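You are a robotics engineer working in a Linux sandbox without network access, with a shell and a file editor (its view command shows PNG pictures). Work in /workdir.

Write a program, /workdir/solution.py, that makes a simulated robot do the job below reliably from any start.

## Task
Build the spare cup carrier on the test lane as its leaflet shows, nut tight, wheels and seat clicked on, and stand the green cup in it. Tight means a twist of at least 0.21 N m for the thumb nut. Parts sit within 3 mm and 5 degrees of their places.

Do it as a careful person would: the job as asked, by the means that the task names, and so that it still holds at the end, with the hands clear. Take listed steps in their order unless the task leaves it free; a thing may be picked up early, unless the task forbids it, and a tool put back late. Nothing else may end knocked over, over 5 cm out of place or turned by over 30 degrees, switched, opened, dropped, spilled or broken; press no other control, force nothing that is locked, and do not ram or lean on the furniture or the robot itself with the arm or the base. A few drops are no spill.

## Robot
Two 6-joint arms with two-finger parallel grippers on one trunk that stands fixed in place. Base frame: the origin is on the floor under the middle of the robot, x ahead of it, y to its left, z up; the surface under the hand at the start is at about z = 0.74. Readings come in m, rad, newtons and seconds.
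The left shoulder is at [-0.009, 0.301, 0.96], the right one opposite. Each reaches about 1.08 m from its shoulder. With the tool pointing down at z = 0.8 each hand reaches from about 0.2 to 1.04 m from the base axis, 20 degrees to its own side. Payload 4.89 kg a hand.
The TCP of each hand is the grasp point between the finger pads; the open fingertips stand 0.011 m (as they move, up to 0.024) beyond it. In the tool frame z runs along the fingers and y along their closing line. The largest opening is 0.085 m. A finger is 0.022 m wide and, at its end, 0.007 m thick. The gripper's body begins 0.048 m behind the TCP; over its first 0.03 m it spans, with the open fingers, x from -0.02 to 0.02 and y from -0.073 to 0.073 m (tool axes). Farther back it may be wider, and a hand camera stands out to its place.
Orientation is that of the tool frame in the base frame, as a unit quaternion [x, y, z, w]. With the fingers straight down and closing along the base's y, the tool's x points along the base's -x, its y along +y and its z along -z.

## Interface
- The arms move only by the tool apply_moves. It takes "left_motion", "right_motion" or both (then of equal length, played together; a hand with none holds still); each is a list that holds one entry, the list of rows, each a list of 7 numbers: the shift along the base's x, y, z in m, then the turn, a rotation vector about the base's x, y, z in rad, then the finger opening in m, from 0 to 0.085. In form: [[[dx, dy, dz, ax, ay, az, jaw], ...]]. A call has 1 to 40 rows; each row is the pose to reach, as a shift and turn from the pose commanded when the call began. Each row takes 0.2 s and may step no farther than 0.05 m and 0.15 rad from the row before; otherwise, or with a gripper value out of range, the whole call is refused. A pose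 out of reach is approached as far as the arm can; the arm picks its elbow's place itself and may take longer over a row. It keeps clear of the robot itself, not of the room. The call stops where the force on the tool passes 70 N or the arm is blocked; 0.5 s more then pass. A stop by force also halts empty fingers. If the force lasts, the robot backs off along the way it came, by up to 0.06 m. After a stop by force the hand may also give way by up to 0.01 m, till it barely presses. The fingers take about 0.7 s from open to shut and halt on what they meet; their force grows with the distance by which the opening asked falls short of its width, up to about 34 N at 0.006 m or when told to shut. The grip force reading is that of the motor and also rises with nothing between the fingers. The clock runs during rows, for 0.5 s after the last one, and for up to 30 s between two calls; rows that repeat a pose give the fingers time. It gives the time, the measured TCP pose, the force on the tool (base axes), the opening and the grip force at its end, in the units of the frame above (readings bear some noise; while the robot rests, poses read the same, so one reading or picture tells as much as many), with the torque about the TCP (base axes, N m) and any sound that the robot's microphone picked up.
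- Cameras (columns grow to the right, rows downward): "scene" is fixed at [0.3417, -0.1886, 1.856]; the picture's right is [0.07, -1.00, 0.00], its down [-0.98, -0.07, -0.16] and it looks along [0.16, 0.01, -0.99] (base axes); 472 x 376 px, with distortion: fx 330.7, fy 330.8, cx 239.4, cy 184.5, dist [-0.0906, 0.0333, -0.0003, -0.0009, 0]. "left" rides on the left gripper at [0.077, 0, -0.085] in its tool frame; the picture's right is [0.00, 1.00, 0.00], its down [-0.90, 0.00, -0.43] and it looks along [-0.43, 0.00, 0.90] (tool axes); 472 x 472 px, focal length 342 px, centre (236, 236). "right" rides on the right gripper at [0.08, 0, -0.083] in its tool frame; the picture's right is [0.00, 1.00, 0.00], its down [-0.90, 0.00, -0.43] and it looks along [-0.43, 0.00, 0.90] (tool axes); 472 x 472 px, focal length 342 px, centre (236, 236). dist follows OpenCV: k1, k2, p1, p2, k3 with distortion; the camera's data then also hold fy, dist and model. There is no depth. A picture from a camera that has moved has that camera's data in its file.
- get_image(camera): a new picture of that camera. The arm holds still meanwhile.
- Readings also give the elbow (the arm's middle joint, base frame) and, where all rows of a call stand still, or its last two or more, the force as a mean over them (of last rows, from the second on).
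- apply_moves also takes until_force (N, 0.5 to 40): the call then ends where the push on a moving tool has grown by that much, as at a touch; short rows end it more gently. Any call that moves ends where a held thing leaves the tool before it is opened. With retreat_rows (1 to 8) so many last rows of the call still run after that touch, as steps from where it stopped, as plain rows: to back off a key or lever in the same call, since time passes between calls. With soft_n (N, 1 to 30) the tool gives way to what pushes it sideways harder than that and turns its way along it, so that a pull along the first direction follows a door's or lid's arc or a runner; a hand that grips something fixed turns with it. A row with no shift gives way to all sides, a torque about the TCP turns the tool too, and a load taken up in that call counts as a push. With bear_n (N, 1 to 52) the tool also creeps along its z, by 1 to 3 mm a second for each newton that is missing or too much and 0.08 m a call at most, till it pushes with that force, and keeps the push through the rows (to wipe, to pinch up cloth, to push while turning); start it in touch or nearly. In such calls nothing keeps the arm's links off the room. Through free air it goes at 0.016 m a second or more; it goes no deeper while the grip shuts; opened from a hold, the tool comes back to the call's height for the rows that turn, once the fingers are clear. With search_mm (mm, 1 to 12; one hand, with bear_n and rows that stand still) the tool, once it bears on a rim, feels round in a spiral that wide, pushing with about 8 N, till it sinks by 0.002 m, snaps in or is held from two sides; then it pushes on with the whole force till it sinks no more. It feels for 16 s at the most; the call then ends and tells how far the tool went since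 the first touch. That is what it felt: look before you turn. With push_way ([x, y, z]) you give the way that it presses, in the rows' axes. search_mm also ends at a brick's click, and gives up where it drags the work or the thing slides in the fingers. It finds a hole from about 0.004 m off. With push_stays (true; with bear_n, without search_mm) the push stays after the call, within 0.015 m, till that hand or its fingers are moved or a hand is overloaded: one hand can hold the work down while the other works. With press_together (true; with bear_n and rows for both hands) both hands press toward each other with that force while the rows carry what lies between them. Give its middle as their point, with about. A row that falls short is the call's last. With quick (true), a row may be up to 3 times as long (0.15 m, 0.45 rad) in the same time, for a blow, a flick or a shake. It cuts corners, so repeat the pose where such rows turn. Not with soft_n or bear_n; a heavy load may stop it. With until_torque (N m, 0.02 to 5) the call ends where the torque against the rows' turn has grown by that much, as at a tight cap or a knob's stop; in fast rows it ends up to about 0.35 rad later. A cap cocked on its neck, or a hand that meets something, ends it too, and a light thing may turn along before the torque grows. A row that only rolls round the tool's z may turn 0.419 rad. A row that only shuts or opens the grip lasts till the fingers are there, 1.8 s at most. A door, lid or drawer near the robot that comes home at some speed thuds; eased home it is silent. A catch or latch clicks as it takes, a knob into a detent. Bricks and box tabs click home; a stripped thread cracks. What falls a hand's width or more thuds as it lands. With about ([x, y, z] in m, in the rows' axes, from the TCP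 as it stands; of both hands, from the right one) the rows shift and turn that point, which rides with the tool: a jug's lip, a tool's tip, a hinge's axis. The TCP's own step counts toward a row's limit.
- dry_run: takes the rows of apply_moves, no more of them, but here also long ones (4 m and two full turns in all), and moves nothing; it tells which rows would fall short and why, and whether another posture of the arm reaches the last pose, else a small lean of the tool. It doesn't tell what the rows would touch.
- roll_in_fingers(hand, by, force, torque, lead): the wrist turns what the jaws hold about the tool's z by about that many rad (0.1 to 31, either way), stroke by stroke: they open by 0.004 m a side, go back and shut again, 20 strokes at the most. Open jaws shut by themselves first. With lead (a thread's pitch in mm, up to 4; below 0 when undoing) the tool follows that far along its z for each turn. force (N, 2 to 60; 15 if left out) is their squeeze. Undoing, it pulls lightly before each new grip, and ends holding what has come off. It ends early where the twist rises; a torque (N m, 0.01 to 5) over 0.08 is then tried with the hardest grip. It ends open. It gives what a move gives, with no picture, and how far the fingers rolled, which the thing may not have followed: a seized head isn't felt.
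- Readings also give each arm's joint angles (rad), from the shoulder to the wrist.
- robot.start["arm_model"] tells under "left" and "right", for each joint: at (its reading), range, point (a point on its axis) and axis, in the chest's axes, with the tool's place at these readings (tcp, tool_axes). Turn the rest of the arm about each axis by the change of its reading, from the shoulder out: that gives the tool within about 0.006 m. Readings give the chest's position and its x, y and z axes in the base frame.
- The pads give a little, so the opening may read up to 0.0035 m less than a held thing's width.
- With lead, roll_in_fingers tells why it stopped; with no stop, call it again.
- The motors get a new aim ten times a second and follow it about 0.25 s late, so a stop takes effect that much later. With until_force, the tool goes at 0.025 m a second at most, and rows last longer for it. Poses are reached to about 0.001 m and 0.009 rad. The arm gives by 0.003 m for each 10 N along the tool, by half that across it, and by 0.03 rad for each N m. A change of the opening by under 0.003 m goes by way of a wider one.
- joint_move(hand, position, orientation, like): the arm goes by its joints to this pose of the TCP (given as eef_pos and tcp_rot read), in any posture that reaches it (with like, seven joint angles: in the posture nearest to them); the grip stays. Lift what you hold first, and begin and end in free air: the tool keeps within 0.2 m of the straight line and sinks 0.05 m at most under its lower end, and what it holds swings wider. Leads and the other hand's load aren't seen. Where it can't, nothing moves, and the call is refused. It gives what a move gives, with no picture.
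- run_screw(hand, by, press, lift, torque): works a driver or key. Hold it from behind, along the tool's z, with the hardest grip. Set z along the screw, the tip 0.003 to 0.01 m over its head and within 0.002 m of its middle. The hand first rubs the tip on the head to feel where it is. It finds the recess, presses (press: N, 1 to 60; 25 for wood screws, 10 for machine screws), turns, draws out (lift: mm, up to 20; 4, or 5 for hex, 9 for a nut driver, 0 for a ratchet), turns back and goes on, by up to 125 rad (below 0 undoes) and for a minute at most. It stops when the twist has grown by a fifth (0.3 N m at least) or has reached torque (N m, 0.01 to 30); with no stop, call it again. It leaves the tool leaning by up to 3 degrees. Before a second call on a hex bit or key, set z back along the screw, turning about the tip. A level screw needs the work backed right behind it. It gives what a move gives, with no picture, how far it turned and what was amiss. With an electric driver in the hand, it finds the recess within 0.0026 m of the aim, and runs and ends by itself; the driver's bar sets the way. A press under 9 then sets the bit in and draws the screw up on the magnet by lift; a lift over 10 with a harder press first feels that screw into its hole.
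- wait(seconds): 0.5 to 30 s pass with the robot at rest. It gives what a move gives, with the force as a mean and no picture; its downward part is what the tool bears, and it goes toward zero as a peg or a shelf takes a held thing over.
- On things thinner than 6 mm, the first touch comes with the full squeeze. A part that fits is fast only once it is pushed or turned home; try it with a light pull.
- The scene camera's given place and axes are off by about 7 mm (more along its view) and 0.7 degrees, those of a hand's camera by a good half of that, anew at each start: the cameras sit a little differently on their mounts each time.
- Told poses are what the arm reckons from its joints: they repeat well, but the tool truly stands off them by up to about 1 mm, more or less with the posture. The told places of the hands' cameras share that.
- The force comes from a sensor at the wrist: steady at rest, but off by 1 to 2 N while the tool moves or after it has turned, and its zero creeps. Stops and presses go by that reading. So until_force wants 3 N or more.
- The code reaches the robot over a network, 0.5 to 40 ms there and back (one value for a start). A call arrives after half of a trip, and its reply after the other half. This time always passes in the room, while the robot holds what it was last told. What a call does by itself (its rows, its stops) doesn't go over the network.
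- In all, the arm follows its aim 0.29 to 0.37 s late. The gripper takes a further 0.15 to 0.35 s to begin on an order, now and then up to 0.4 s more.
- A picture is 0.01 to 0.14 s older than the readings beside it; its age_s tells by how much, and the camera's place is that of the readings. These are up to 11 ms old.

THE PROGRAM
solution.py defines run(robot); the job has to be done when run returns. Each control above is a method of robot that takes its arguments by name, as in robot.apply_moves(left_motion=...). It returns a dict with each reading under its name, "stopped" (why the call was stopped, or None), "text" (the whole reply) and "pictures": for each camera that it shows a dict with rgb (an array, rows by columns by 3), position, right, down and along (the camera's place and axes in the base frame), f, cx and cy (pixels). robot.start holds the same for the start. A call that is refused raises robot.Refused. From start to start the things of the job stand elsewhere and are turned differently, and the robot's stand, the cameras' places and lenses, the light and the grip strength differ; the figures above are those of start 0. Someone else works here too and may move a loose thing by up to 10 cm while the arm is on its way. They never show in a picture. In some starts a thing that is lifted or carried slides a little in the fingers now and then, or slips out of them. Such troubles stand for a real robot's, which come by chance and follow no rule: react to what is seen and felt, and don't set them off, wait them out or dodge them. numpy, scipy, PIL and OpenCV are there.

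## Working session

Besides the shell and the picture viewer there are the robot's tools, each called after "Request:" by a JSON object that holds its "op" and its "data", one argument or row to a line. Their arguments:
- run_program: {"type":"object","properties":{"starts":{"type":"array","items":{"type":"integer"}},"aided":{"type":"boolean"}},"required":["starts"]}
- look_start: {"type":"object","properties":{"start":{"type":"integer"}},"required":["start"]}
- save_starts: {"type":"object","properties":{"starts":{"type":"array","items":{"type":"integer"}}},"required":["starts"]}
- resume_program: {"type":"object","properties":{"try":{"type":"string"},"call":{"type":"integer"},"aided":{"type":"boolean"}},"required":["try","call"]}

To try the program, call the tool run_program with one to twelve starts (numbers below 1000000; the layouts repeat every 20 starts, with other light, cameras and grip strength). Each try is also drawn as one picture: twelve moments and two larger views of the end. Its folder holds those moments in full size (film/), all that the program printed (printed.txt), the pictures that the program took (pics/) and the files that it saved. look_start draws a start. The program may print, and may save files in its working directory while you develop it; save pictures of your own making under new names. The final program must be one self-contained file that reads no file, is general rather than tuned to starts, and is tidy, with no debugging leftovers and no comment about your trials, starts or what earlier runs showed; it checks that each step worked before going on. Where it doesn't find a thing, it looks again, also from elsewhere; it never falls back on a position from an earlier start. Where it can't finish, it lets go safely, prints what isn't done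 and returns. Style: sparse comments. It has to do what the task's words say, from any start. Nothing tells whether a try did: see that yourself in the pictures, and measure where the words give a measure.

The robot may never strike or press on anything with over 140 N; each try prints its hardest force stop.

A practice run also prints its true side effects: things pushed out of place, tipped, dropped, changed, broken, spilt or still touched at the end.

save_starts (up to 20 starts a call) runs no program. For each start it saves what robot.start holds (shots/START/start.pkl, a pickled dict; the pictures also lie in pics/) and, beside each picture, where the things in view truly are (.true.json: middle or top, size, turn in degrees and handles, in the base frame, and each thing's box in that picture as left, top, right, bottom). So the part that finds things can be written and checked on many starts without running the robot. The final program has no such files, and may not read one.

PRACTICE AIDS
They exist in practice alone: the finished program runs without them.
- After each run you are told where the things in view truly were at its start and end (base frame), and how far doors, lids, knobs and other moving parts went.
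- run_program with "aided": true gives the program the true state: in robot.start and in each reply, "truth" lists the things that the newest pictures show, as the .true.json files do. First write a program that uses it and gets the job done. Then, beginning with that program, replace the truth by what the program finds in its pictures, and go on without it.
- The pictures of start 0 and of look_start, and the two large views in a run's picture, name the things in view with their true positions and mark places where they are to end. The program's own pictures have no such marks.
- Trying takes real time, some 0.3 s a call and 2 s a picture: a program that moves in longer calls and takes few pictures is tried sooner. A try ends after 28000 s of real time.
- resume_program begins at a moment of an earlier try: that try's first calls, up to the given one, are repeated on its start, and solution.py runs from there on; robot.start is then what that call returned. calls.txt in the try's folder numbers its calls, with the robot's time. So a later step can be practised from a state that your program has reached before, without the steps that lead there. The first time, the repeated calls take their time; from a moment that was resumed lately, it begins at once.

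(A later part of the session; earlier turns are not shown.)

```bash
cd /workdir && cat src/g_scout.py src/h_grasps.py
```

```text
LARGE = {'cup': 1, 'drum': 1, 'sled': 1, 'seat': 1, 'seal': 1, 'clamp': 1}
SMALL = {'nut': 1, 'weight': 2, 'wheel': 4, 'slug': 2}
TINTS = {'nut': (0.6, 0, -0.6), 'wheel': (-1.2, 0, 1.2), 'slug': (0.8, -0.8, 0)}
LYING_TILTS = {'nut': [90], 'weight': [90], 'wheel': [90], 'slug': [90], 'clamp': [90, 104], 'cup': [82]}
LEVEL = [3 * MM, 3 * MM, 0.7 * MM, 0.002, 0.002, 0.05]
ASKEW = [3 * MM, 3 * MM, 3 * MM, 0.08, 0.08, 0.08]
REST_HEIGHT = 9.7 * MM


def tint_fits(thing, views, others):
    """Whether a coloured part has its colour, judged against what lies around it."""
    if thing.kind not in TINTS:
        return True
    solid, contrasts = thing.shape.solids[0], []
    skin = np.vstack([circle((0, 0), (solid.r + solid.bore) / 2, solid.z1)[0],
                      *[circle((0, 0), solid.r, k * solid.z1)[0] for k in (0.35, 0.7)]])
    ground = np.vstack([circle(thing.pose(solid.z1 / 2 * UP), solid.r + d, thing.points[:, 2].min())[0]
                        for d in (8 * MM, 13 * MM)])
    for view in views:
        samples = [P[view.sees(P, [thing.body, *others])] for P in (thing.pose(skin), ground)]
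        if min(map(len, samples)) > 12:
            own, beside = (view.at(view.log, view.pixels(P)) @ TINTS[thing.kind] for P in samples)
            contrasts.append(np.percentile(own, 75) - np.median(beside))
    return bool(contrasts) and np.mean(contrasts) > 0.2


class Stance:
    """One way for a part to rest on a level surface, with the level edges that it shows from above."""

    def __init__(self, kind, tilt=0):
        shape = SHAPES[kind]
        self.kind, self.pose = kind, Pose((0, 0, 0))
        self.rims, self.span = shape.tops, np.pi * (kind in ('sled', 'clamp'))
        if tilt:
            R = turn([np.radians(tilt), 0, 0])
            self.pose = Pose([0, shape.high / 2, -(shape.points @ R[2]).min()], R)
            eye = self.pose.inv()(10 * UP)
            P, along = shape.edges(eye)
            shown = ~shape.hides(P, eye) & (np.abs(along @ R[2]) < 0.8)
            P, along = self.pose(P[shown]), along[shown] @ R.T * [1, 1, 0]
            P[:, 2] = np.round(P[:, 2] / (5 * MM)) * 5 * MM
            along /= norm(along)[:, None]
            self.rims = [(P[P[:, 2] == z], along[P[:, 2] == z]) for z in np.unique(P[:, 2])]
            self.span = np.pi if kind in SMALL else 2 * np.pi
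        elif not self.span:
            self.rims = [rim for rim in shape.tops if norm(rim[0][:, :2].mean(axis=0)) < MM]


class Scout(Bench):
    """Finds the parts."""

    def around(self, thing):
        return [other.body for other in self.standing if other is not thing and other.kind != 'rest'
                and norm(other.pose.p - thing.pose.p) < other.shape.reach + thing.shape.reach + 0.08]

    def has_room(self, thing):
        """Whether a part could be where it seems to be, on the table or on top of other things."""
        others = [other for other in [*self.things, self.leaflet] if other and other.kind != 'rest']
        if any((thing.pose.p - point) @ outward > 0.01 for point, outward in self.walls):
            return False
        below = [other for other in others if thing.overlaps(other)]
        if not (below and thing.askew):
            return not below
        inside = [(gaps < -2.5 * MM).mean() for other in below for gaps in (thing.gaps(other), other.gaps(thing))]
        twin = any(other.kind in SMALL and norm(other.points.mean(axis=0) - thing.points.mean(axis=0)) < 0.012
                   for other in below)
        return max(inside) < 0.04 and not twin and min(thing.gaps(other).min() for other in below) < 4 * MM

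    def guesses(self, stance, plan, base, stray):
        reach = max(norm(P[:, :2]).max() for P, _ in stance.rims)
        yaws = np.arange(0, stance.span + 1e-6, 1.6 * plan.cell / reach)
        for score, place in plan.search(stance.rims, base, yaws, 60, 0.015):
            thing = Thing(stance.kind, place * stance.pose)
            thing.askew = stray and (base > TABLE or thing.kind in LARGE)
            if thing.askew:
                core = thing.points - 0.3 * (thing.points - thing.points.mean(axis=0)) * [1, 1, 0]
                rests = -(8 if thing.kind in SMALL else 20) * MM < self.relief.above(self.relief.close, core) < 8 * MM
            if score > 0.18 and (rests if thing.askew else self.has_room(thing)):
                yield thing

    def best_views(self, thing, views):
        points, others = thing.points[::5], self.around(thing)
        views = [view for view in views if view.sees(points).mean() > 0.3]
        return sorted(views, key=lambda v: -v.sees(points, others).mean() / (0.3 + norm(v.pose.p - thing.pose.p)))[:6]

    def find_rest(self, seal, views):
        """Finds how the rest lies under the seal, so that the fingers can keep off its bars."""
        shape, views = SHAPES['rest'], self.best_views(seal, views)[:3]
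        shifts = np.array(list(itertools.product(*[np.arange(-12, 13, 1.5)] * 2, [0]))) * MM
        poses = [Pose([*seal.pose.p[:2], TABLE], spin(yaw)) for yaw in np.radians(np.arange(0, 180, 3))]
        scores = np.array([support(shape, pose, views, [seal.body], shifts) for pose in poses])
        which, shift = np.unravel_index(scores.argmax(), scores.shape)
        self.things = [thing for thing in self.things if thing.kind != 'rest']
        self.things.append(Thing('rest', poses[which].moved(shifts[shift])))

    def confirm(self, thing, views):
        """Fits a guessed part to the pictures and tells how well they show it."""
        shape, pose, others, views = thing.shape, thing.pose, self.around(thing), self.best_views(thing, views)
        if thing.kind == 'drum':
            pose = max((pose.spun(yaw) for yaw in np.radians(np.arange(0, 180, 3))),
                       key=lambda turned: support(shape, turned, views[:3])[0])
        spans = (6, 5, 4, 4, 3, 2, 2, 1.5) if thing.askew else (4, 3, 2, 2, 1.5)
        thing.pose = fit(shape, pose, views, ASKEW if thing.askew else LEVEL, others, spans)[0]
        score = support(shape, thing.pose, views, others)[0] * tint_fits(thing, views, others)
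        if not thing.askew:
            thing.pose = thing.pose.at_height(pose.p[2])
        return score

    def missing(self):
        return {kind: lack for kind, count in {**LARGE, **SMALL}.items()
                if (lack := count - sum(thing.kind == kind for thing in self.things))}

    def collect(self, views, low, high, least=0.27, stray=False):
        """Adds the missing parts that the pictures show in an area; stray ones may lie anyhow, on anything."""
        for kinds, cell in ((LARGE, 2.2 * MM), (SMALL, 1.25 * MM)):
            lacking = {kind: lack for kind, lack in self.missing().items() if kind in kinds}
            plan, found = lacking and Plan(views, low, high, cell), []
            for kind, lack in lacking.items():
                ways = [(0, TABLE, False)] + [(0, TABLE + REST_HEIGHT, False)] * (kind == 'seal')
                if stray:
                    ways += [(tilt, TABLE + z * MM, True) for tilt in [0, *LYING_TILTS.get(kind, [])]
                             for z in (0, 10, 20, 30, 40, 55, 75) if tilt or z or kind in LARGE]
                for tilt, base, anyhow in ways:
                    guesses = self.guesses(Stance(kind, tilt), plan, base, anyhow)
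                    found += [(self.confirm(thing, views) - 0.04 * thing.askew, thing)
                              for thing in itertools.islice(guesses, lack + 3)]
            for score, thing in sorted(found, key=lambda entry: -entry[0]):
                if score > least and thing.kind in self.missing() and self.has_room(thing):
                    self.things.append(thing)
                    if thing.kind == 'seal' and not thing.askew and thing.pose.p[2] > TABLE + REST_HEIGHT / 2:
                        self.find_rest(thing, views)

    def nearest_arm(self, point):
        return min(self.arms, key=lambda arm: norm((point - arm.base)[:2]) + 0.1 * (arm is not self.active))

    def look_closer(self, spot, looks, stray):
        views = []
        for distance, slant in looks:
            try:
                views.append(self.look_at(self.nearest_arm(spot), spot, distance, unlike=views, slant=slant))
            except Trouble:
                continue
            if len(views) > 1:
                self.collect(views, spot[:2] - 0.2, spot[:2] + 0.2, least=0.35, stray=stray)
                if not self.missing():
                    break

    def search_table(self, near, stray=False):
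        """Looks over the table, closer each time, till all parts are known."""
        for distance, slant in ((0.3, 0.0), (0.24, 0.4)):
            step = 0.75 * distance
            grid = itertools.product(np.arange(-0.3, 0.3, step), np.arange(-0.42, 0.55, step), [0])
            for spot in sorted(self.lane.pose.p + list(grid), key=lambda spot: norm(spot - near)):
                if self.missing():
                    self.look_closer(spot, [(distance, slant), (distance - 0.03, 0.3)], stray)
        if self.missing():
            raise Failure('not found: ' + ', '.join(self.missing()))

    def find_parts(self):
        middle = self.lane.pose.p
        self.collect(self.views, middle[:2] - [0.38, 0.54], middle[:2] + [0.38, 0.48])
        self.search_table(middle)
        self.views, self.headroom = [], 0
        self.field = cv2.convexHull(np.float32([thing.pose.p[:2] / MM for thing in self.things]))

    def find_again(self, thing):
        """Forgets where a part was and looks for it, first around that place."""
        spot = np.r_[thing.pose.p[:2], TABLE]
        self.things.remove(thing)
        self.headroom = thing.shape.high
        self.look_closer(spot, [(0.3, 0.0), (0.26, 0.3), (0.2, 0.3)], stray=True)
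        self.search_table(spot, stray=True)
        self.headroom = 0


class Grasp:
    """The tool's pose in the frame of the part that it holds."""

    def __init__(self, width, tip, yaw, lean, out=0, aside=0, roll=0, cost=0):
        self.width, self.axial = width * MM, lean == out == aside == 0
        self.fall = max(2.2 - tip, 1) * MM  # fingers that reach below the part let it go this high
        self.cost = cost + 1.6 * abs(lean) + 0.25 * (lean < 0)
        R = attitude(yaw, lean, -np.sign(out) * np.radians(roll))
        low_corner = -np.sign(lean) * R[:, 0]
        shift = min(11 * abs(np.sin(lean)), 8)
        touch = spin(yaw) @ [aside, out, tip + (11 - shift) * abs(np.sin(lean))]
        self.pose = Pose((touch - shift * low_corner) * MM - fingertip(self.width) * R[:, 2], R)
        self.wide, self.ajar = min(self.width + 11 * MM, OPEN), min(self.width + (4 if out else 6) * MM, OPEN)


def grasps(width, tip, yaws=(0,), leans=(0, 10, 20, 30, 40, 50, -10, -20, -30), out=0, **options):
    return [Grasp(width, tip, np.radians(yaw), np.radians(lean), side, **options)
            for yaw in yaws for lean in leans for side in {out, -out}]


def cylinder_grasps(width, tip):
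    off_centre = [grasps(width, tip, leans=(0, 15, -15), aside=5 * side, cost=0.45) for side in SIDES]
    return grasps(width, tip) + off_centre[0] + off_centre[1]


def righting_grasps(width, tip, radius, yaws=(0,)):
    """Steep grasps, which suit a part both lying on its side and upright."""
    found = []
    for lean in (52, 60, 67, -28, -36):
        overhang = (11 + min(11 * abs(np.sin(np.radians(lean))), 8)) * np.cos(np.radians(lean)) - radius + 1.8
        found += grasps(width, tip, yaws, [lean], aside=np.sign(lean) * max(overhang, 0), cost=0.7 * (lean < 0))
    return found


GRASPS = {
    'clamp': grasps(26, 1.5, (0, 180)) + grasps(75.8, 18, (90, 270), cost=0.5),
    'sled': grasps(16, 9, range(0, 360, 15)),
    'wheel': cylinder_grasps(21.5, 4),
    'seal': grasps(13, -1, leans=(0, 5, 10, 20, 28, -5, -10, -20), out=50.3)
    + grasps(13, 0.4, leans=(0, 5, 10, 20, -5, -10), out=50.3, cost=1.2),
    'drum': grasps(25.4, 6.5, range(0, 360, 15), leans=(0, 10, 20, 30, -10, -20)),
    'nut': cylinder_grasps(27.6, 3),
    'weight': cylinder_grasps(24.9, 8),
    'slug': cylinder_grasps(14, 12),
    'seat': grasps(15.4, 14, out=39.3),
    'cup': grasps(5, 86, out=39.6, roll=7),
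}
RIGHTING_GRASPS = {
    'clamp': righting_grasps(75.8, 14, 7, (90, 270)),
    'wheel': righting_grasps(21.5, 1.5, 10.8),
    'nut': righting_grasps(27.6, 1.5, 13.5),
    'weight': righting_grasps(24.9, 3, 12.2),
    'slug': righting_grasps(14, 3, 6.9),
    'cup': righting_grasps(71, 35, 35),
}
WALL_GRASPS = grasps(4, 24, range(0, 360, 15), leans=(0, 15, 30), out=58.8)


def same_poses(thing, pose):
    """The poses in which a part looks and serves just as in this one."""
    if thing.shape.round and pose.tilt <= TOPPLED:
        return [pose.spun(yaw - pose.yaw) for yaw in np.radians(np.arange(0, 360, 2 if thing.kind == 'seal' else 7.5))]
    if thing.shape.round:
        pose = pose.spun(np.arctan2(pose.R[2, 1], pose.R[2, 0]))
    ends = [pose]
    if thing.kind in SMALL:
        ends.append(pose * Pose((thing.shape.low + thing.shape.high) * UP, turn([np.pi, 0, 0])))
    return [end.spun(yaw) for end in ends for yaw in (0, np.pi)]


class Transfer:
    """One way to bring a part from where it is to a goal."""

    def __init__(self, cost, arm, thing, grasp, start, goal):
        self.cost, self.arm, self.thing, self.grasp, self.start, self.goal = cost, arm, thing, grasp, start, goal


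def transfers(relief, arm, thing, start, goal, grasp):
    """The ways to bring a part from start to goal with this grasp."""
    ends = []
    for pose, jaw in ((start, grasp.wide), (goal.moved(grasp.fall * UP), grasp.ajar)):
        ends.append([])
        for same in same_poses(thing, pose):
            tool = same * grasp.pose
            cost = relief.admits(arm, tool, jaw) if tool.tilt > 1.9 else None
            if cost is not None and relief.lets_pass(arm, [tool.moved(z * UP) for z in (0.04, 0.08)]):
                ends[-1].append((cost, arm.joints(tool)[1], same))
        if not ends[-1]:
            return
    for cost, twist, same in ends[0]:
        extra, place = min(((other + 0.05 * abs(twist - turned) + 0.04 * abs(turned), place)
                            for other, turned, place in ends[1]), key=lambda entry: entry[0])
        yield Transfer(grasp.cost + cost + extra, arm, thing, grasp, same, place.moved(-grasp.fall * UP))


class Planner(Scout):
    """Chooses how to grip the parts."""

    def hover(self, pose, jaws, load=None, least=20 * MM):
        """The pose raised till the fingers and a load are clear of what is under them."""
        points = np.vstack([hand_points(round(jaw / MM))[0] for jaw in jaws] + ([] if load is None else [load]))
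        return pose.moved(np.clip(11 * MM - self.relief.above(self.relief.wide, pose(points)), least, 0.15) * UP)

    def ways(self, things, goal, choices, tried):
        """The ways to bring one of the things to the goal, the best first, unlike those tried before."""
        queue, order = [], itertools.count()
        for grasp in sorted(choices, key=lambda grasp: grasp.cost):
            while queue and queue[0][0] <= grasp.cost:
                yield heapq.heappop(queue)[-1]
            for thing, arm in itertools.product(things, self.arms):
                for way in transfers(self.relief, arm, thing, thing.pose, goal, grasp):
                    repeated = sum(max(1 - angle_between(way.start.R @ grasp.pose.R, R), 0) for R in tried)
                    heapq.heappush(queue, (way.cost + 0.15 * (arm is not self.active) + 0.7 * repeated, next(order), way))
        while queue:
            yield heapq.heappop(queue)[-1]

    def passable(self, way):
        arm, grasp = way.arm, way.grasp
        load = grasp.pose.inv()(way.thing.shape.points)
        fetch = self.hover(way.start * grasp.pose, [grasp.width])
        bring = self.hover(way.goal * grasp.pose, [grasp.width, OPEN], load)
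        return (self.route(arm, bring, fetch, hand_outline(grasp.wide, load))
                and self.route(arm, bring, arm.home, hand_outline(OPEN))
                and self.route(arm, fetch, bring, hand_outline(grasp.wide)))

    def plan(self, things, goal, choices, tried=()):
        return next(filter(self.passable, itertools.islice(self.ways(things, goal, choices, tried), 40)), None)

    def free_spots(self, thing):
        """Places on the table where a part can be set down and gripped anew, the best first."""
        reach, relief = thing.shape.reach, self.relief
        disc = np.vstack([circle((0, 0), r, 0)[0] for r in np.arange(4 * MM, reach + 0.032, 0.012)])
        spots = []
        for x, y in itertools.product(np.arange(-0.26, 0.2, 0.03), np.arange(-0.36, 0.36, 0.03)):
            spot = self.lane.pose.p + [x, y, 0]
            inside = cv2.pointPolygonTest(self.field, tuple(map(float, spot[:2] / MM)), True) * MM
            if inside > 0.5 * reach and relief.above(relief.wide, spot + disc) > -MM:
                spots.append(Pose(spot, spin(self.lane.pose.yaw)))
        return sorted(spots, key=lambda spot: norm(spot.p - thing.pose.p) + 0.8 * norm(spot.p - self.lane.pose.p))

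    def plan_shift(self, thing, suits, tried):
        """A way to set a part down upright on a free spot that suits."""
        choices = RIGHTING_GRASPS.get(thing.kind, []) if thing.toppled else GRASPS[thing.kind]
        if any(self.relief.admits(arm, same * grasp.pose, grasp.wide) is not None
               for grasp in choices for arm in self.arms for same in same_poses(thing, thing.pose)):
            for spot in itertools.islice(filter(suits, self.free_spots(thing)), 25):
                if way := self.plan([thing], spot, choices, tried):
                    return way
        return None

    def plan_detour(self, thing, goal, choices, tried):
        """For a part that cannot go straight to its goal: a way to regrip it, or to move a neighbour aside."""
        def serves(spot):
            return any(any(transfers(self.relief, arm, thing, spot, goal, grasp))
                       for grasp in choices for arm in self.arms)

        way = self.plan_shift(thing, serves, tried)
        neighbours = [other for other in self.things if other.kind in GRASPS and not other.fixed and other is not thing
                      and norm(other.pose.p - thing.pose.p) < 0.2]
        for other in sorted(neighbours, key=lambda other: other.gaps(thing).min()):
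            if way is None:
                self.things.remove(other)
                in_the_way = self.plan_shift(thing, serves, tried)
                self.things.append(other)
                way = in_the_way and self.plan_shift(other, lambda spot: norm(spot.p - thing.pose.p) > 0.2, tried)
        return way
```

```bash
cd /workdir && cat src/i_job.py src/j_build.py src/y_run.py
```

```text
class Handler(Planner):
    """Picks parts up and sets them down."""

    def look_from(self, arm, pose):
        self.travel(arm, pose)
        return arm.look()

    def look_down_on(self, arm, thing, hover):
        """A picture from straight above the thing, with the tool turned as it is at the hover."""
        ahead = spin(swing_and_yaw(hover.R)[1])
        for shift in ((0.065, 0, 0.035), (0.06, 0.03, 0.05), (0.06, -0.03, 0.05), (0.03, 0.05, 0.05),
                      (0.03, -0.05, 0.05), (0, 0.05, 0.05), (0, -0.05, 0.05), (0.02, 0, 0.05), (0, 0, 0.04)):
            pose = hover.moved(ahead @ shift + 0.5 * min(thing.shape.reach, 0.06) * UP)
            if self.relief.admits(arm, pose, arm.jaw) is not None and self.route(arm, pose):
                return self.look_from(arm, pose)
        return self.look_from(arm, hover)

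    def measure(self, thing, views):
        """Corrects a thing's pose; tells how well each picture shows it and how much higher than taken it seems."""
        shape, pose, others = thing.shape, thing.pose, self.around(thing)
        grid = np.arange(-4, 4.1, 0.5) * MM
        shifts = np.array(list(itertools.product(grid, grid, [0])))
        start = pose.moved(shifts[support(shape, pose, views[:1], others, shifts).argmax()])
        seen = fit(shape, start, views, ASKEW if thing.askew else LEVEL, others, (5, 4, 3, 2, 2, 1.5), prior=pose)[0]
        thing.pose = seen if thing.askew else seen.at_height(pose.p[2])
        return [support(shape, seen, [view], others)[0] for view in views], seen.p[2] - pose.p[2]

    def take_hold(self, way):
        """Looks closely at the part and closes the fingers on it."""
        arm, thing, grasp = way.arm, way.thing, way.grasp
        self.engage(arm)
        thing.pose, arm.jaw = way.start, grasp.wide
        views = []
        for least in (0.27, 0.2):
            hover = self.hover(thing.pose * grasp.pose, [grasp.width])
            views.append(self.look_from(arm, hover) if views else self.look_down_on(arm, thing, hover))
            scores, rise = self.measure(thing, views)
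            if scores[-1] < least or abs(rise) > 7 * MM:
                raise Misplaced(f'the {thing.kind} is not where it was seen')
        tool = thing.pose * grasp.pose
        arm.move(straight(arm.aim, tool.at_height(arm.aim.p[2])))
        if arm.feel(tool, 5, step=4 * MM) and arm.pose.p[2] > tool.p[2] + 2 * MM:
            raise Misplaced(f'the fingers met something on their way down to the {thing.kind}')
        arm.grip(0)
        if abs(arm.width - grasp.width) > 3.5 * MM:
            width = arm.width
            arm.grip(grasp.wide)
            raise Misplaced(f'the fingers closed to {width / MM:.0f} mm on the {thing.kind}')
        held = arm.pose.inv() * thing.pose
        arm.take(thing, held.moved([0, grasp.pose.inv().p[1] - held.p[1], 0]))

    def lift(self, arm):
        arm.withdraw(self.hover(arm.aim, [arm.width], arm.load_points))

    def check_hold(self, arm):
        """Looks how the part lies in the fingers; it may have slid down or turned between them."""
        view = arm.look()
        arm.check_grip()
        shape, held, axes = arm.load.shape, view.tool * arm.in_hand, spin(swing_and_yaw(view.tool.R)[1])
        grip = view.tool([0, 0, fingertip(arm.width) - 5 * MM])

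        def fitted(asides, drops, turns, loose):
            shifts = np.array(list(itertools.product(asides, (-0.7, 0, 0.7), drops))) * MM @ axes.T
            swung = [Pose(grip, turn(angle * axes[:, 1])) * held.moved(-grip) for angle in np.radians(turns)]
            scores = np.array([support(shape, pose, [view], shifts=shifts) for pose in swung])
            which, shift = np.unravel_index(scores.argmax(), scores.shape)
            start = swung[which].moved(shifts[shift])
            pose = fit(shape, start, [view], loose, spans=(4, 3, 2, 2, 1.5), axes=axes)[0]
            return support(shape, pose, [view])[0], pose

        options = [fitted([0], [0], [0], [0.15 * MM, 0.7 * MM, 1.5 * MM, 0.02, 0.02, 0.02]),
                   fitted([0], np.arange(-12, 4, 0.6), [0], [0.15 * MM, 0.7 * MM, 1.5 * MM, 0.02, 0.03, 0.02]),
                   fitted(range(-8, 9), range(-10, 4), range(-20, 21, 4), [MM, 0.7 * MM, MM, 0.03, 0.05, 0.02])]
        score, pose = max(((score - 0.06 * k, pose) for k, (score, pose) in enumerate(options)), key=lambda o: o[0])
        if norm(pose.p - held.p) < 2.2 * MM:
            pose = pose.at_height(held.p[2])
        arm.in_hand = view.tool.inv() * pose
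        return score

    def lower(self, arm, goal):
        """Carries the part over the goal and lowers it till it touches."""
        self.travel(arm, self.hover(goal * arm.in_hand.inv(), [arm.width], arm.load_points))
        self.check_hold(arm)
        tool = goal * arm.in_hand.inv()
        arm.move(straight(arm.aim, tool.at_height(arm.aim.p[2])))
        arm.feel(tool.moved(-7 * MM * UP), 8)

    def let_go(self, arm, grasp):
        arm.unload()
        arm.grip(min(max(grasp.ajar, arm.width + 4 * MM), OPEN))
        self.clear(arm)

    def clear(self, arm):
        arm.withdraw(self.hover(arm.aim, [arm.width, OPEN], least=0))
        arm.jaw = OPEN

    def set_down(self, arm, grasp, goal):
        thing = arm.load
        self.lower(arm, goal)
        arm.check_grip()
        if abs(arm.load_above(goal)) > 6 * MM:
            raise Trouble(f'the {thing.kind} did not come down on the table')
        self.let_go(arm, grasp)
        thing.pose = goal

    def shift(self, way):
        self.take_hold(way)
        self.lift(way.arm)
        self.set_down(way.arm, way.grasp, way.goal)
        way.thing.askew = False

    def put_back(self, way):
        """Frees the hand of a part that it still holds, at the spot that the part came from or at another."""
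        arm, thing = way.arm, way.thing
        for spot in [way.start, *self.free_spots(thing)[:9:4]]:
            places = [same for same in same_poses(thing, spot)
                      if self.relief.admits(arm, same * arm.in_hand.inv(), way.grasp.ajar) is not None]
            if places and arm.holds:
                try:
                    self.lift(arm)
                    return self.set_down(arm, way.grasp, min(places, key=lambda p: angle_between(p.R, way.start.R)))
                except Trouble as trouble:
                    print(trouble)


class Step:
    """A part and its place in the frame of the thing that takes it; slack is how high it may seem when in (mm)."""

    def __init__(self, kind, holder, at, slack, clicks=False):
        self.kind, self.holder, self.clicks = kind, holder, clicks
        self.at, self.slack = np.array(at) * MM, slack * MM

    def place(self, holder):
        return Pose(holder.pose.p + spin(holder.pose.yaw) @ self.at, spin(holder.pose.yaw))

    def has_dropped_in(self, thing, goal):
        """Whether a part that left the fingers lies just where it belongs and needs nothing more."""
        aligned = thing.shape.round or abs(wrap(thing.pose.yaw - goal.yaw, np.pi)) < 0.05
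        there = norm(thing.pose.p - goal.p) < 2.5 * MM and thing.pose.tilt < 0.06 and aligned
        return there and not self.clicks and self.kind != 'nut'


STEPS = [
    Step('clamp', 'lane', (0, 0, 14.4), 3.4),
    Step('sled', 'clamp', (0, 0, 10.1), 6),
    *[Step('wheel', 'sled', (x, y, 6.9), 5, clicks=True) for x, y in CORNERS],
    Step('seal', 'sled', (0, 0, 6.3), 8),
    Step('drum', 'sled', (0, 0, 11.6), 6),
    Step('nut', 'sled', (0, 0, 29.5), 3),
    *[Step('weight', 'clamp', (33 * s, 0, 25.9), 6) for s in SIDES],
    *[Step('slug', 'drum', (0, 38 * s, 4.2), 3.4) for s in SIDES],
    Step('seat', 'drum', (0, 0, 32.7), 3.4, clicks=True),
    Step('cup', 'seat', (0, 0, 10.2), 7),
]
THREAD_LENGTH, THREAD_PITCH, NUT_TORQUE = 7 * MM, 1.25, 0.3


class Builder(Handler):
    """Puts the carrier together."""

    def part(self, kind):
        return next(thing for thing in self.things if thing.kind == kind)

    def inspect(self, arm, thing, hover):
        views = [self.look_down_on(arm, thing, hover), self.look_from(arm, hover)]
        scores, rise = self.measure(thing, views)
        return max(scores) > 0.3 and min(scores) > 0.15, rise

    def insert(self, step, arm, goal):
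        """Lowers the part into its place, feeling round for it and pushing it home where that is needed."""
        snaps = arm.snaps

        def is_in(slack):
            return arm.snaps > snaps if step.clicks else abs(arm.load_above(goal)) < slack

        for reach in (4, 6):
            self.lower(arm, goal)
            if arm.holds and not is_in(0) and arm.load_above(goal) > 0.65 * step.slack:
                arm.press(12, search_mm=reach)
            for force in (20, 32) if step.clicks else ():
                if arm.holds and not is_in(0) and arm.load_above(goal) < step.slack:
                    arm.press(force)
            if is_in(step.slack):
                return
            arm.check_grip()
            self.lift(arm)
        raise Trouble(f'the {step.kind} does not go into its place')

    def tighten(self, arm, goal):
        """Runs the held nut down its thread; tells whether it got tight and how far above its place it ended."""
        nut, in_hand = arm.load, arm.in_hand
        arm.unload()
        for _ in range(6):
            arm.screw(25, THREAD_PITCH, torque=NUT_TORQUE)
            nut.pose = arm.pose * in_hand
            if arm.stopped or nut.pose.p[2] < goal.p[2] - 3 * MM:
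                break
        tight, high = 'torque asked for' in arm.stopped, nut.pose.p[2] - goal.p[2]
        nut.pose = goal.moved(max(high, 0) * UP)
        self.clear(arm)
        return tight, high

    def screw_down(self, step, way, goal, hover):
        arm, nut = way.arm, way.thing
        for attempt in range(3):
            tight, high = self.tighten(arm, goal)
            if tight and high < step.slack:
                return
            nut.pose = goal.moved(THREAD_LENGTH / 2 * UP)
            seen, rise = self.inspect(arm, nut, hover.moved(0.01 * UP))
            if not seen and not tight:
                raise Misplaced('the nut is not on its thread')
            if attempt < 2:
                self.take_hold(Transfer(0, arm, nut, way.grasp, nut.pose.moved(seen * rise * UP), goal))
                if tight:
                    arm.screw(-2 * np.pi, THREAD_PITCH)
        raise Failure('the nut does not get tight in its place')

    def sits(self, step, arm, thing, goal, hover):
        for raised in (0.02, 0.05):
            thing.pose = goal
            seen, rise = self.inspect(arm, thing, hover.moved(raised * UP))
            if seen and abs(rise) < step.slack and norm(thing.pose.p - goal.p) < 3.5 * MM:
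                return True
        return False

    def straighten(self, arm, hover):
        """Turns the carrier back in line with the lane, as the nut drags it round within its play."""
        sled, drum = self.part('sled'), self.part('drum')
        seen, _ = self.inspect(arm, sled, hover.moved(0.03 * UP))
        skew = wrap(sled.pose.yaw - self.lane.pose.yaw, np.pi)
        way = seen and abs(skew) > np.radians(1.2) and self.plan([drum], drum.pose, WALL_GRASPS)
        if way:
            arm = way.arm
            try:
                self.take_hold(way)
                arm.move([Pose(drum.pose.p, spin(-skew * k)) * arm.aim.moved(-drum.pose.p) for k in (0.3, 0.6, 1)])
            except Trouble as trouble:
                print(trouble)
            self.let_go(arm, way.grasp) if arm.load else self.clear(arm)

    def put_in(self, step, way):
        arm, thing, grasp, holder = way.arm, way.thing, way.grasp, self.part(step.holder)
        self.engage(arm)
        arm.jaw = OPEN
        hover = self.hover(way.goal * grasp.pose, [grasp.width, OPEN], grasp.pose.inv()(thing.shape.points))
        yaw = way.goal.yaw - holder.pose.yaw
        if not self.inspect(arm, holder, hover)[0]:
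            raise Trouble(f'the {holder.kind} is not seen in its place')
        goal = step.place(holder).spun(yaw)
        self.take_hold(way)
        self.lift(arm)
        thing.askew = False
        if step.kind == 'nut':
            self.insert(step, arm, goal.moved(THREAD_LENGTH * UP))
            self.screw_down(step, way, goal, hover)
        else:
            self.insert(step, arm, goal)
            self.let_go(arm, grasp)
            thing.pose = goal
            if not step.clicks and not self.sits(step, arm, thing, goal, hover):
                raise Misplaced(f'the {thing.kind} is not seen in its place')
        thing.fixed = True
        if step.kind == 'nut':
            self.straighten(arm, hover)

    def recover(self, way, trouble):
        """Frees the hand after a trouble and finds the part again if it is lost."""
        arm, lost = way.arm, isinstance(trouble, Misplaced)
        if arm.holds:
            self.put_back(way)
        if arm.holds:
            raise Failure(f'the {way.thing.kind} cannot be set down')
        if arm.load:
            arm.unload()
            lost = True
        if self.active is arm:
            self.clear(arm)
        if lost:
            self.find_again(way.thing)

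    def install(self, step):
        choices = [grasp for grasp in GRASPS[step.kind] if grasp.axial or step.kind != 'nut']
        tried = []
        for _ in range(10):
            spare = [thing for thing in self.things if thing.kind == step.kind and not thing.fixed]
            goal = step.place(self.part(step.holder))
            astray = [thing for thing in spare if thing.toppled or thing.askew]
            for thing in astray:
                if step.has_dropped_in(thing, goal):
                    thing.fixed, thing.askew, thing.pose = True, False, Pose([*thing.pose.p[:2], goal.p[2]], goal.R)
                    return
            direct = self.plan([thing for thing in astray or spare if not thing.toppled], goal, choices, tried)
            way = direct or next(filter(None, (self.plan_detour(thing, goal, choices, tried)
                                               for thing in astray + spare)), None)
            if way is None:
                raise Failure(f'there is no way to grip the {step.kind}')
            try:
                self.put_in(step, way) if direct else self.shift(way)
            except Trouble as trouble:
                print(trouble)
                tried.append(way.start.R @ way.grasp.pose.R)
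                self.recover(way, trouble)
            if way.thing.fixed:
                return
        raise Failure(f'the {step.kind} could not be put in its place')

    def build(self, steps):
        """Does the steps in their order and strikes each off the list once it is done."""
        self.survey()
        self.find_parts()
        while steps:
            self.install(steps[0])
            steps.pop(0)

    def retire(self):
        """Sets down what a hand still holds and takes the hand out of the way."""
        arm = self.active
        if arm and arm.holds:
            arm.feel(arm.aim.moved(-0.25 * UP), 5, step=5 * MM)
            arm.unload()
            arm.grip(min(arm.width + 6 * MM, OPEN))
        if arm:
            self.clear(arm)
            self.park(arm)


def run(robot):
    builder, steps = Builder(robot), list(STEPS)
    for phase in (lambda: builder.build(steps), builder.retire):
        try:
            phase()
        except (Trouble, Failure, robot.Refused) as problem:
            print('stopped:', problem)
    print('not done: ' + ', '.join(step.kind for step in steps) if steps else 'the carrier is built and the cup stands in it')
```

```bash
cd /workdir && cat src/z_debug.py sum.py show.py st.py ed.py build.sh
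```

```text
import pickle, time, traceback
np.set_printoptions(precision=2, suppress=True, linewidth=170)
LOG = []
STATE = {}
def log(*a):
    P = STATE.get('P'); LOG.append(f"[{P.n} p{len(VIEWS) - 1} {P.t:.0f}s] " + ' '.join(str(x) for x in a))
class Proxy:
    def __init__(s, robot):
        s.r, s.n, s.start, s.Refused = robot, 0, robot.start, robot.Refused
        s.t = 0; s.last = robot.start; s.known = []
    def __getattr__(s, name):
        def call(**kw):
            r = getattr(s.r, name)(**kw); s.n += 1; s.t = r.get('t', s.t); s.last = r
            if r.get('stopped') and 'as much as was asked' not in r['stopped'] and 'it sank' not in r['stopped']: log('   !!', name, r['stopped'])
            for l in r['text'].split('\n'):
                if l.startswith('heard'): log('   !!', l)
            if name == 'roll_in_fingers': log('   roll', r.get('fingers rolled'), r[kw['hand'] + '_eef_pos'][2], r['stopped'])
            return r
        return call
VIEWS = []; RECS = []
_init = View.__init__
def init(s, picture, arm):
    _init(s, picture, arm); s.n = len(VIEWS); s.truth = arm.robot.last.get('truth') if arm.robot.n else None
    VIEWS.append((arm.robot.n, arm.side, s.jaw, s.truth))
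    B = STATE.get('B')
    for t in s.truth or []:
        kind = NAMES.get(t['name']); c = np.array(t['centre'])
        if not kind or not B or B.views: continue
        mid = UP * t['size'][2] / 2
        bel = [(arm.pose * arm.in_hand if arm.load is th else th.pose, th) for th in B.things if th.kind == kind and all(a.load is not th for a in B.arms if a is not arm)]
        if not bel: e = (kind, 'unknown', tuple(c), t['tilt'])
        else:
            p, th = min(bel, key=lambda b: norm(b[0](mid) - c)); d = c - p(mid)
            if norm(d) < (5 if th.fixed else 3.5) * MM and abs(min(t['tilt'], 180 - t['tilt']) - np.degrees(min(p.tilt, np.pi - p.tilt))) < 3.5: continue
            e = (kind, 'held' if arm.load is th else '', tuple(c), t['tilt'])
        if e not in SEEN: SEEN.add(e); log('   TRUTH', e[0], e[1], c * 1000, 'tilt', t['tilt'], 'off', (d / MM).round(1) if bel else '', 'in tool', (d @ arm.pose.R / MM).round(1) if e[1] == 'held' else (arm.pose.p * 1000).round())
SEEN = set()
NAMES = {'belt clamp':'clamp','carrier sled':'sled','drum seal':'seal','carrier drum':'drum','ballast weight':'weight','sensor slug':'slug','test cup':'cup','guide wheel':'wheel','thumb nut':'nut','cup seat':'seat'}
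View.__init__ = init
def dpose(a, b, R=np.eye(3)): return f"d {(a.p - b.p) @ R / MM} rot {np.degrees(turn_of(a.R @ b.R.T) @ R)}"
def raw(pose): return pose.p, pose.R
def wrapm(cls, name):
    def deco(f):
        orig = getattr(cls, name)
        setattr(cls, name, lambda *a, **k: f(orig, *a, **k))
    return deco
def rec(tag, B, thing, views, pose):
    RECS.append((tag, thing.kind, [v.n for v in views], raw(pose), [(t.kind, raw(t.pose)) for t in B.standing if t is not thing]))
@wrapm(Builder, 'measure')
def _(orig, B, thing, views, *a, **k):
    before = thing.pose; r = orig(B, thing, views, *a, **k)
    log('  measure', thing.kind, np.array(r[0]), f'rise {r[1] / MM:.1f}', dpose(thing.pose, before), 'lane', B.lane.pose.inv()(thing.pose.p) / MM, '' if thing.shape.round else f'{np.degrees(wrap(thing.pose.yaw - B.lane.pose.yaw, np.pi)):.1f}')
    rec('measure', B, thing, views, thing.pose); return r
@wrapm(Builder, 'confirm')
def _(orig, B, thing, views):
    r = orig(B, thing, views)
    if not B.views and r > 0.28: log('    candidate', thing.kind, f'{r:.2f}', (thing.points.mean(axis=0) * 1000).round(), f'tilt {np.degrees(thing.pose.tilt):.0f}', 'askew' * bool(thing.askew), 'room' * bool(B.has_room(thing)))
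    return r
@wrapm(Builder, 'find_again')
def _(orig, B, thing):
    log('FIND', thing.kind); t0 = time.process_time(); orig(B, thing); t = B.things[-1]
    log('FOUND', t.kind, (t.points.mean(axis=0) * 1000).round(), f'tilt {np.degrees(t.pose.tilt):.0f}', f'cpu {time.process_time() - t0:.0f}')
@wrapm(Builder, 'check_hold')
def _(orig, B, arm):
    th = arm.load; before = arm.in_hand
    try: r = orig(B, arm)
    finally: RECS.append(('hold', th.kind, [len(VIEWS) - 1], raw(arm.pose * arm.in_hand), [(th.kind, raw(arm.pose * before))]))
    log('  hold', th.kind, f'{r:.2f}', dpose(arm.in_hand, before), f'w {arm.width / MM:.1f}/{arm.held_width / MM:.1f}', true_off(arm)); return r
@wrapm(Builder, 'lower')
def _(orig, B, arm, goal):
    STATE['goal'] = goal
    orig(B, arm, goal); log(f'  lower gap {arm.load_above(goal) / MM:.1f}', 'touch' if arm.stopped else 'free', true_off(arm))
@wrapm(Builder, 'take_hold')
def _(orig, B, way):
    log('pick', way.thing.kind, way.arm.side, f'lean {180 - np.degrees((way.start * way.grasp.pose).tilt):.0f} cost {way.cost:.2f}', (way.thing.pose.p * 1000).round())
    return orig(B, way)
@wrapm(Builder, 'shift')
def _(orig, B, way):
    log('SHIFT', way.thing.kind, (way.goal.p * 1000).round()); return orig(B, way)
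@wrapm(Builder, 'lift')
def _(orig, B, arm):
    orig(B, arm)
    if STATE.get('after_lift'): STATE['after_lift'](B, arm)
def enc(x):
    if isinstance(x, Pose): return ('#pose', x.p, x.R)
    if isinstance(x, Thing): return ('#thing', id(x), {k: enc(v) for k, v in vars(x).items() if k != 'shape'})
    if isinstance(x, Arm): return ('#arm', id(x), {k: enc(v) for k, v in vars(x).items() if k != 'robot'})
    if isinstance(x, (list, tuple)): return ('#list', type(x), [enc(v) for v in x])
    return x
def dec(x, robot, memo):
    if not isinstance(x, tuple): return x
    if x[0] == '#pose': return Pose(x[1], x[2])
    if x[0] == '#list': return x[1](dec(v, robot, memo) for v in x[2])
    if x[1] not in memo:
        o = memo[x[1]] = object.__new__(Thing if x[0] == '#thing' else Arm)
        vars(o).update({k: dec(v, robot, memo) for k, v in x[2].items()})
        if x[0] == '#thing': o.shape = SHAPES[o.kind]
        else: o.robot = robot
    return memo[x[1]]
@wrapm(Builder, 'install')
def _(orig, B, step):
    k = STATE['k'] = STEPS.index(step); log('STEP', step.kind)
    if k >= STATE.get('until', 99): raise SystemExit
    pickle.dump((k, STATE['P'].n, {a: enc(v) for a, v in vars(B).items() if a not in ('robot', 'drawn', 'views')}), open(f'state{k}.pkl', 'wb'))
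    return orig(B, step)
def true_off(arm):
    th = arm.load; T = [t for t in arm.robot.last.get('truth') or [] if th and NAMES.get(t['name']) == th.kind]
    if not T: return ''
    p = (arm.pose * arm.in_hand)(UP * T[0]['size'][2] / 2); t = min(T, key=lambda t: norm(t['centre'] - p))
    return f"true {((t['centre'] - p) @ arm.pose.R / MM).round(1)} tilt {t['tilt']}"
@wrapm(Arm, 'press')
def _(orig, arm, *a, **k):
    p, t = arm.pose, arm.robot.t; orig(arm, *a, **k)
    log('  PRESS', *a, *k.values(), 'd', (arm.pose.p - p.p) @ p.R / MM, f"gap {arm.load_above(STATE['goal']) / MM:.1f} {arm.robot.t - t:.0f}s", true_off(arm), 'F', np.array(arm.robot.last[arm.side + '_ft_force']))
@wrapm(Arm, 'play')
def _(orig, arm, poses, **k):
    r = orig(arm, poses, **k)
    if r and not k and len(poses) > 1 and norm(arm.pose.p - poses[-1].p) > 2 * MM:
        log('   short', len(poses), dpose(arm.pose, poses[-1]), (poses[-1].p * 1000).round())
    return r
_print = print
def print(*a): log('PRINT', *a); _print(*a)
_run = run
_build = Builder.build
def build(B, steps):
    STATE['B'] = B
    if 'state' not in STATE: return _build(B, steps)
    k, STATE['P'].n, state = STATE['state']; memo = {}
    vars(B).update({a: dec(v, B.robot, memo) for a, v in state.items()}); del steps[:k]
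    while steps: B.install(steps[0]); steps.pop(0)
Builder.build = build
def run(robot):
    P = STATE['P'] = Proxy(robot); t0 = time.process_time()
    try:
        exec(open('/workdir/debug_cfg.py').read(), globals())
        if robot.start['t']:
            STATE['state'] = pickle.load(open(STATE['resume'], 'rb'))
            def blank(B, robot): B.robot, B.drawn, B.views = robot, (None, None), []
            Builder.__init__ = blank
        _run(P)
    except SystemExit: pass
    except Exception: log(traceback.format_exc()); _print(traceback.format_exc().split('\n')[-2])
    B = STATE.get('B')
    if B is None: return
    _print('calls', P.n, 'sim', round(P.t), 'cpu', round(time.process_time() - t0), 'MB', __import__('resource').getrusage(0).ru_maxrss // 1024)
    open('log.txt', 'w').write('\n'.join(LOG) + '\n')
    pickle.dump(dict(views=VIEWS, recs=RECS, arms={a.side: (a.mount.p, a.mount.R, a.mount_error.p, a.mount_error.R, a.offset) for a in B.arms}, lane=(B.lane.pose.p, B.lane.pose.R)), open('meta.pkl', 'wb'))
import sys,re,glob
for d in sorted(sum([glob.glob('/workdir/runs/'+a+'*') for a in sys.argv[1:]],[]),key=lambda d:(len(d),d)):
    try: L=open(d+'/log.txt').read().split('\n')
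    except FileNotFoundError: print(d,'no log'); continue
    print('==',d.split('/')[-1],sum('STEP' in l for l in L),'steps',sum('PRESS 12' in l for l in L),'searches'); step=''; pend=None
    for i,l in enumerate(L):
        if 'STEP' in l: step=l.split()[-1]; continue
        show=any(k in l for k in ('PRINT','TRUTH','short','Error','Trouble','FOUND','SHIFT')) and 'is built' not in l
        if '!!' in l and 'snap' not in l and 'torque asked' not in l: show=True
        m=re.search(r'lower gap (\S+) (\w+)',l)
        if m and (abs(float(m[1]))>2.4 or m[2]=='free') and not any('PRESS' in x for x in L[i+1:i+4]): show=True
        m=re.search(r'PRESS (\d+).* gap (\S+) (\d+)s',l)
        if m and (abs(float(m[2]))>2 or m[1]!='12' or int(m[3])>12): show=True
        m=re.search(r'hold \w+ (\S+) d \[(.*?)\] rot \[(.*?)\]',l)
        if m and (float(m[1])<0.25 or max(abs(float(x)) for x in m[2].split())>1.6 or max(abs(float(x)) for x in m[3].split())>2.5): show=True
        m=re.search(r'measure \w+ \[(.*?)\] rise (\S+) d \[(.*?)\]',l)
        if m and (min(map(float,m[1].split()))<0.27 or abs(float(m[2]))>3 or max(abs(float(x)) for x in m[3].split())>3): show=True
        if show: print(' ',step,re.sub(r'\s+',' ',l).replace('[ ','[').replace(' ]',']')[:170])
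from dev import *
# show.py run kind|n1,n2 [tag]
R=Run('runs/'+sys.argv[1]); ims=[]; lab=[]
sel=sys.argv[2]; crop=len(sys.argv)<4 or sys.argv[3]!='full'
if sel[0].isdigit():
    for n in map(int,sel.split(',')):
        rs=[r for r in R.recs if n in r[2]]; v=R.view(n)
        b=[(SHAPES[rs[-1][1]],rs[-1][3])] if rs else []
        ims.append(draw(v,b,crop=b[0] if b and crop else None,N=314) if b and crop else draw(v,b)); lab.append(n)
    if len({i.shape for i in ims})>1: ims=[cv2.resize(i,(400,400)) for i in ims]
else:
    seen=set()
    for tag,kind,ns,p,oth in R.recs[::-1]:
        if kind in sel.split(','):
            for n in ns[::-1]:
                if (n,kind) not in seen: seen.add((n,kind)); ims.insert(0,draw(R.view(n),[(SHAPES[kind],p)],crop=(SHAPES[kind],p),N=300)); lab.insert(0,f'{n} {tag}')
    ims=ims[:20]
sheet(ims,min(len(ims),5 if ims[0].shape[0]<400 else 3),labels=lab)
import pickle, numpy as np
from solution import *
import solution as S
def load(run,k):
    k,n,state=pickle.load(open(f'/workdir/runs/{run}/state{k}.pkl','rb')); memo={}
    B=object.__new__(Builder); B.robot=None; B.drawn=(None,None); B.views=[]
    vars(B).update({a:dec(v,None,memo) for a,v in state.items()}); return B,n
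from builtins import print
def sub(p,*pairs):
    s=open(p).read()
    for a,b in pairs:
        assert s.count(a)==1,(p,a,s.count(a)); s=s.replace(a,b)
    open(p,'w').write(s)
#!/bin/bash
# ./build.sh [final]
cd /workdir
if [ "$1" = final ]; then cat src/[a-y]_*.py > solution.py; else cat src/[a-z]_*.py > solution.py; fi
python3 -m py_compile solution.py && wc -l solution.py
```

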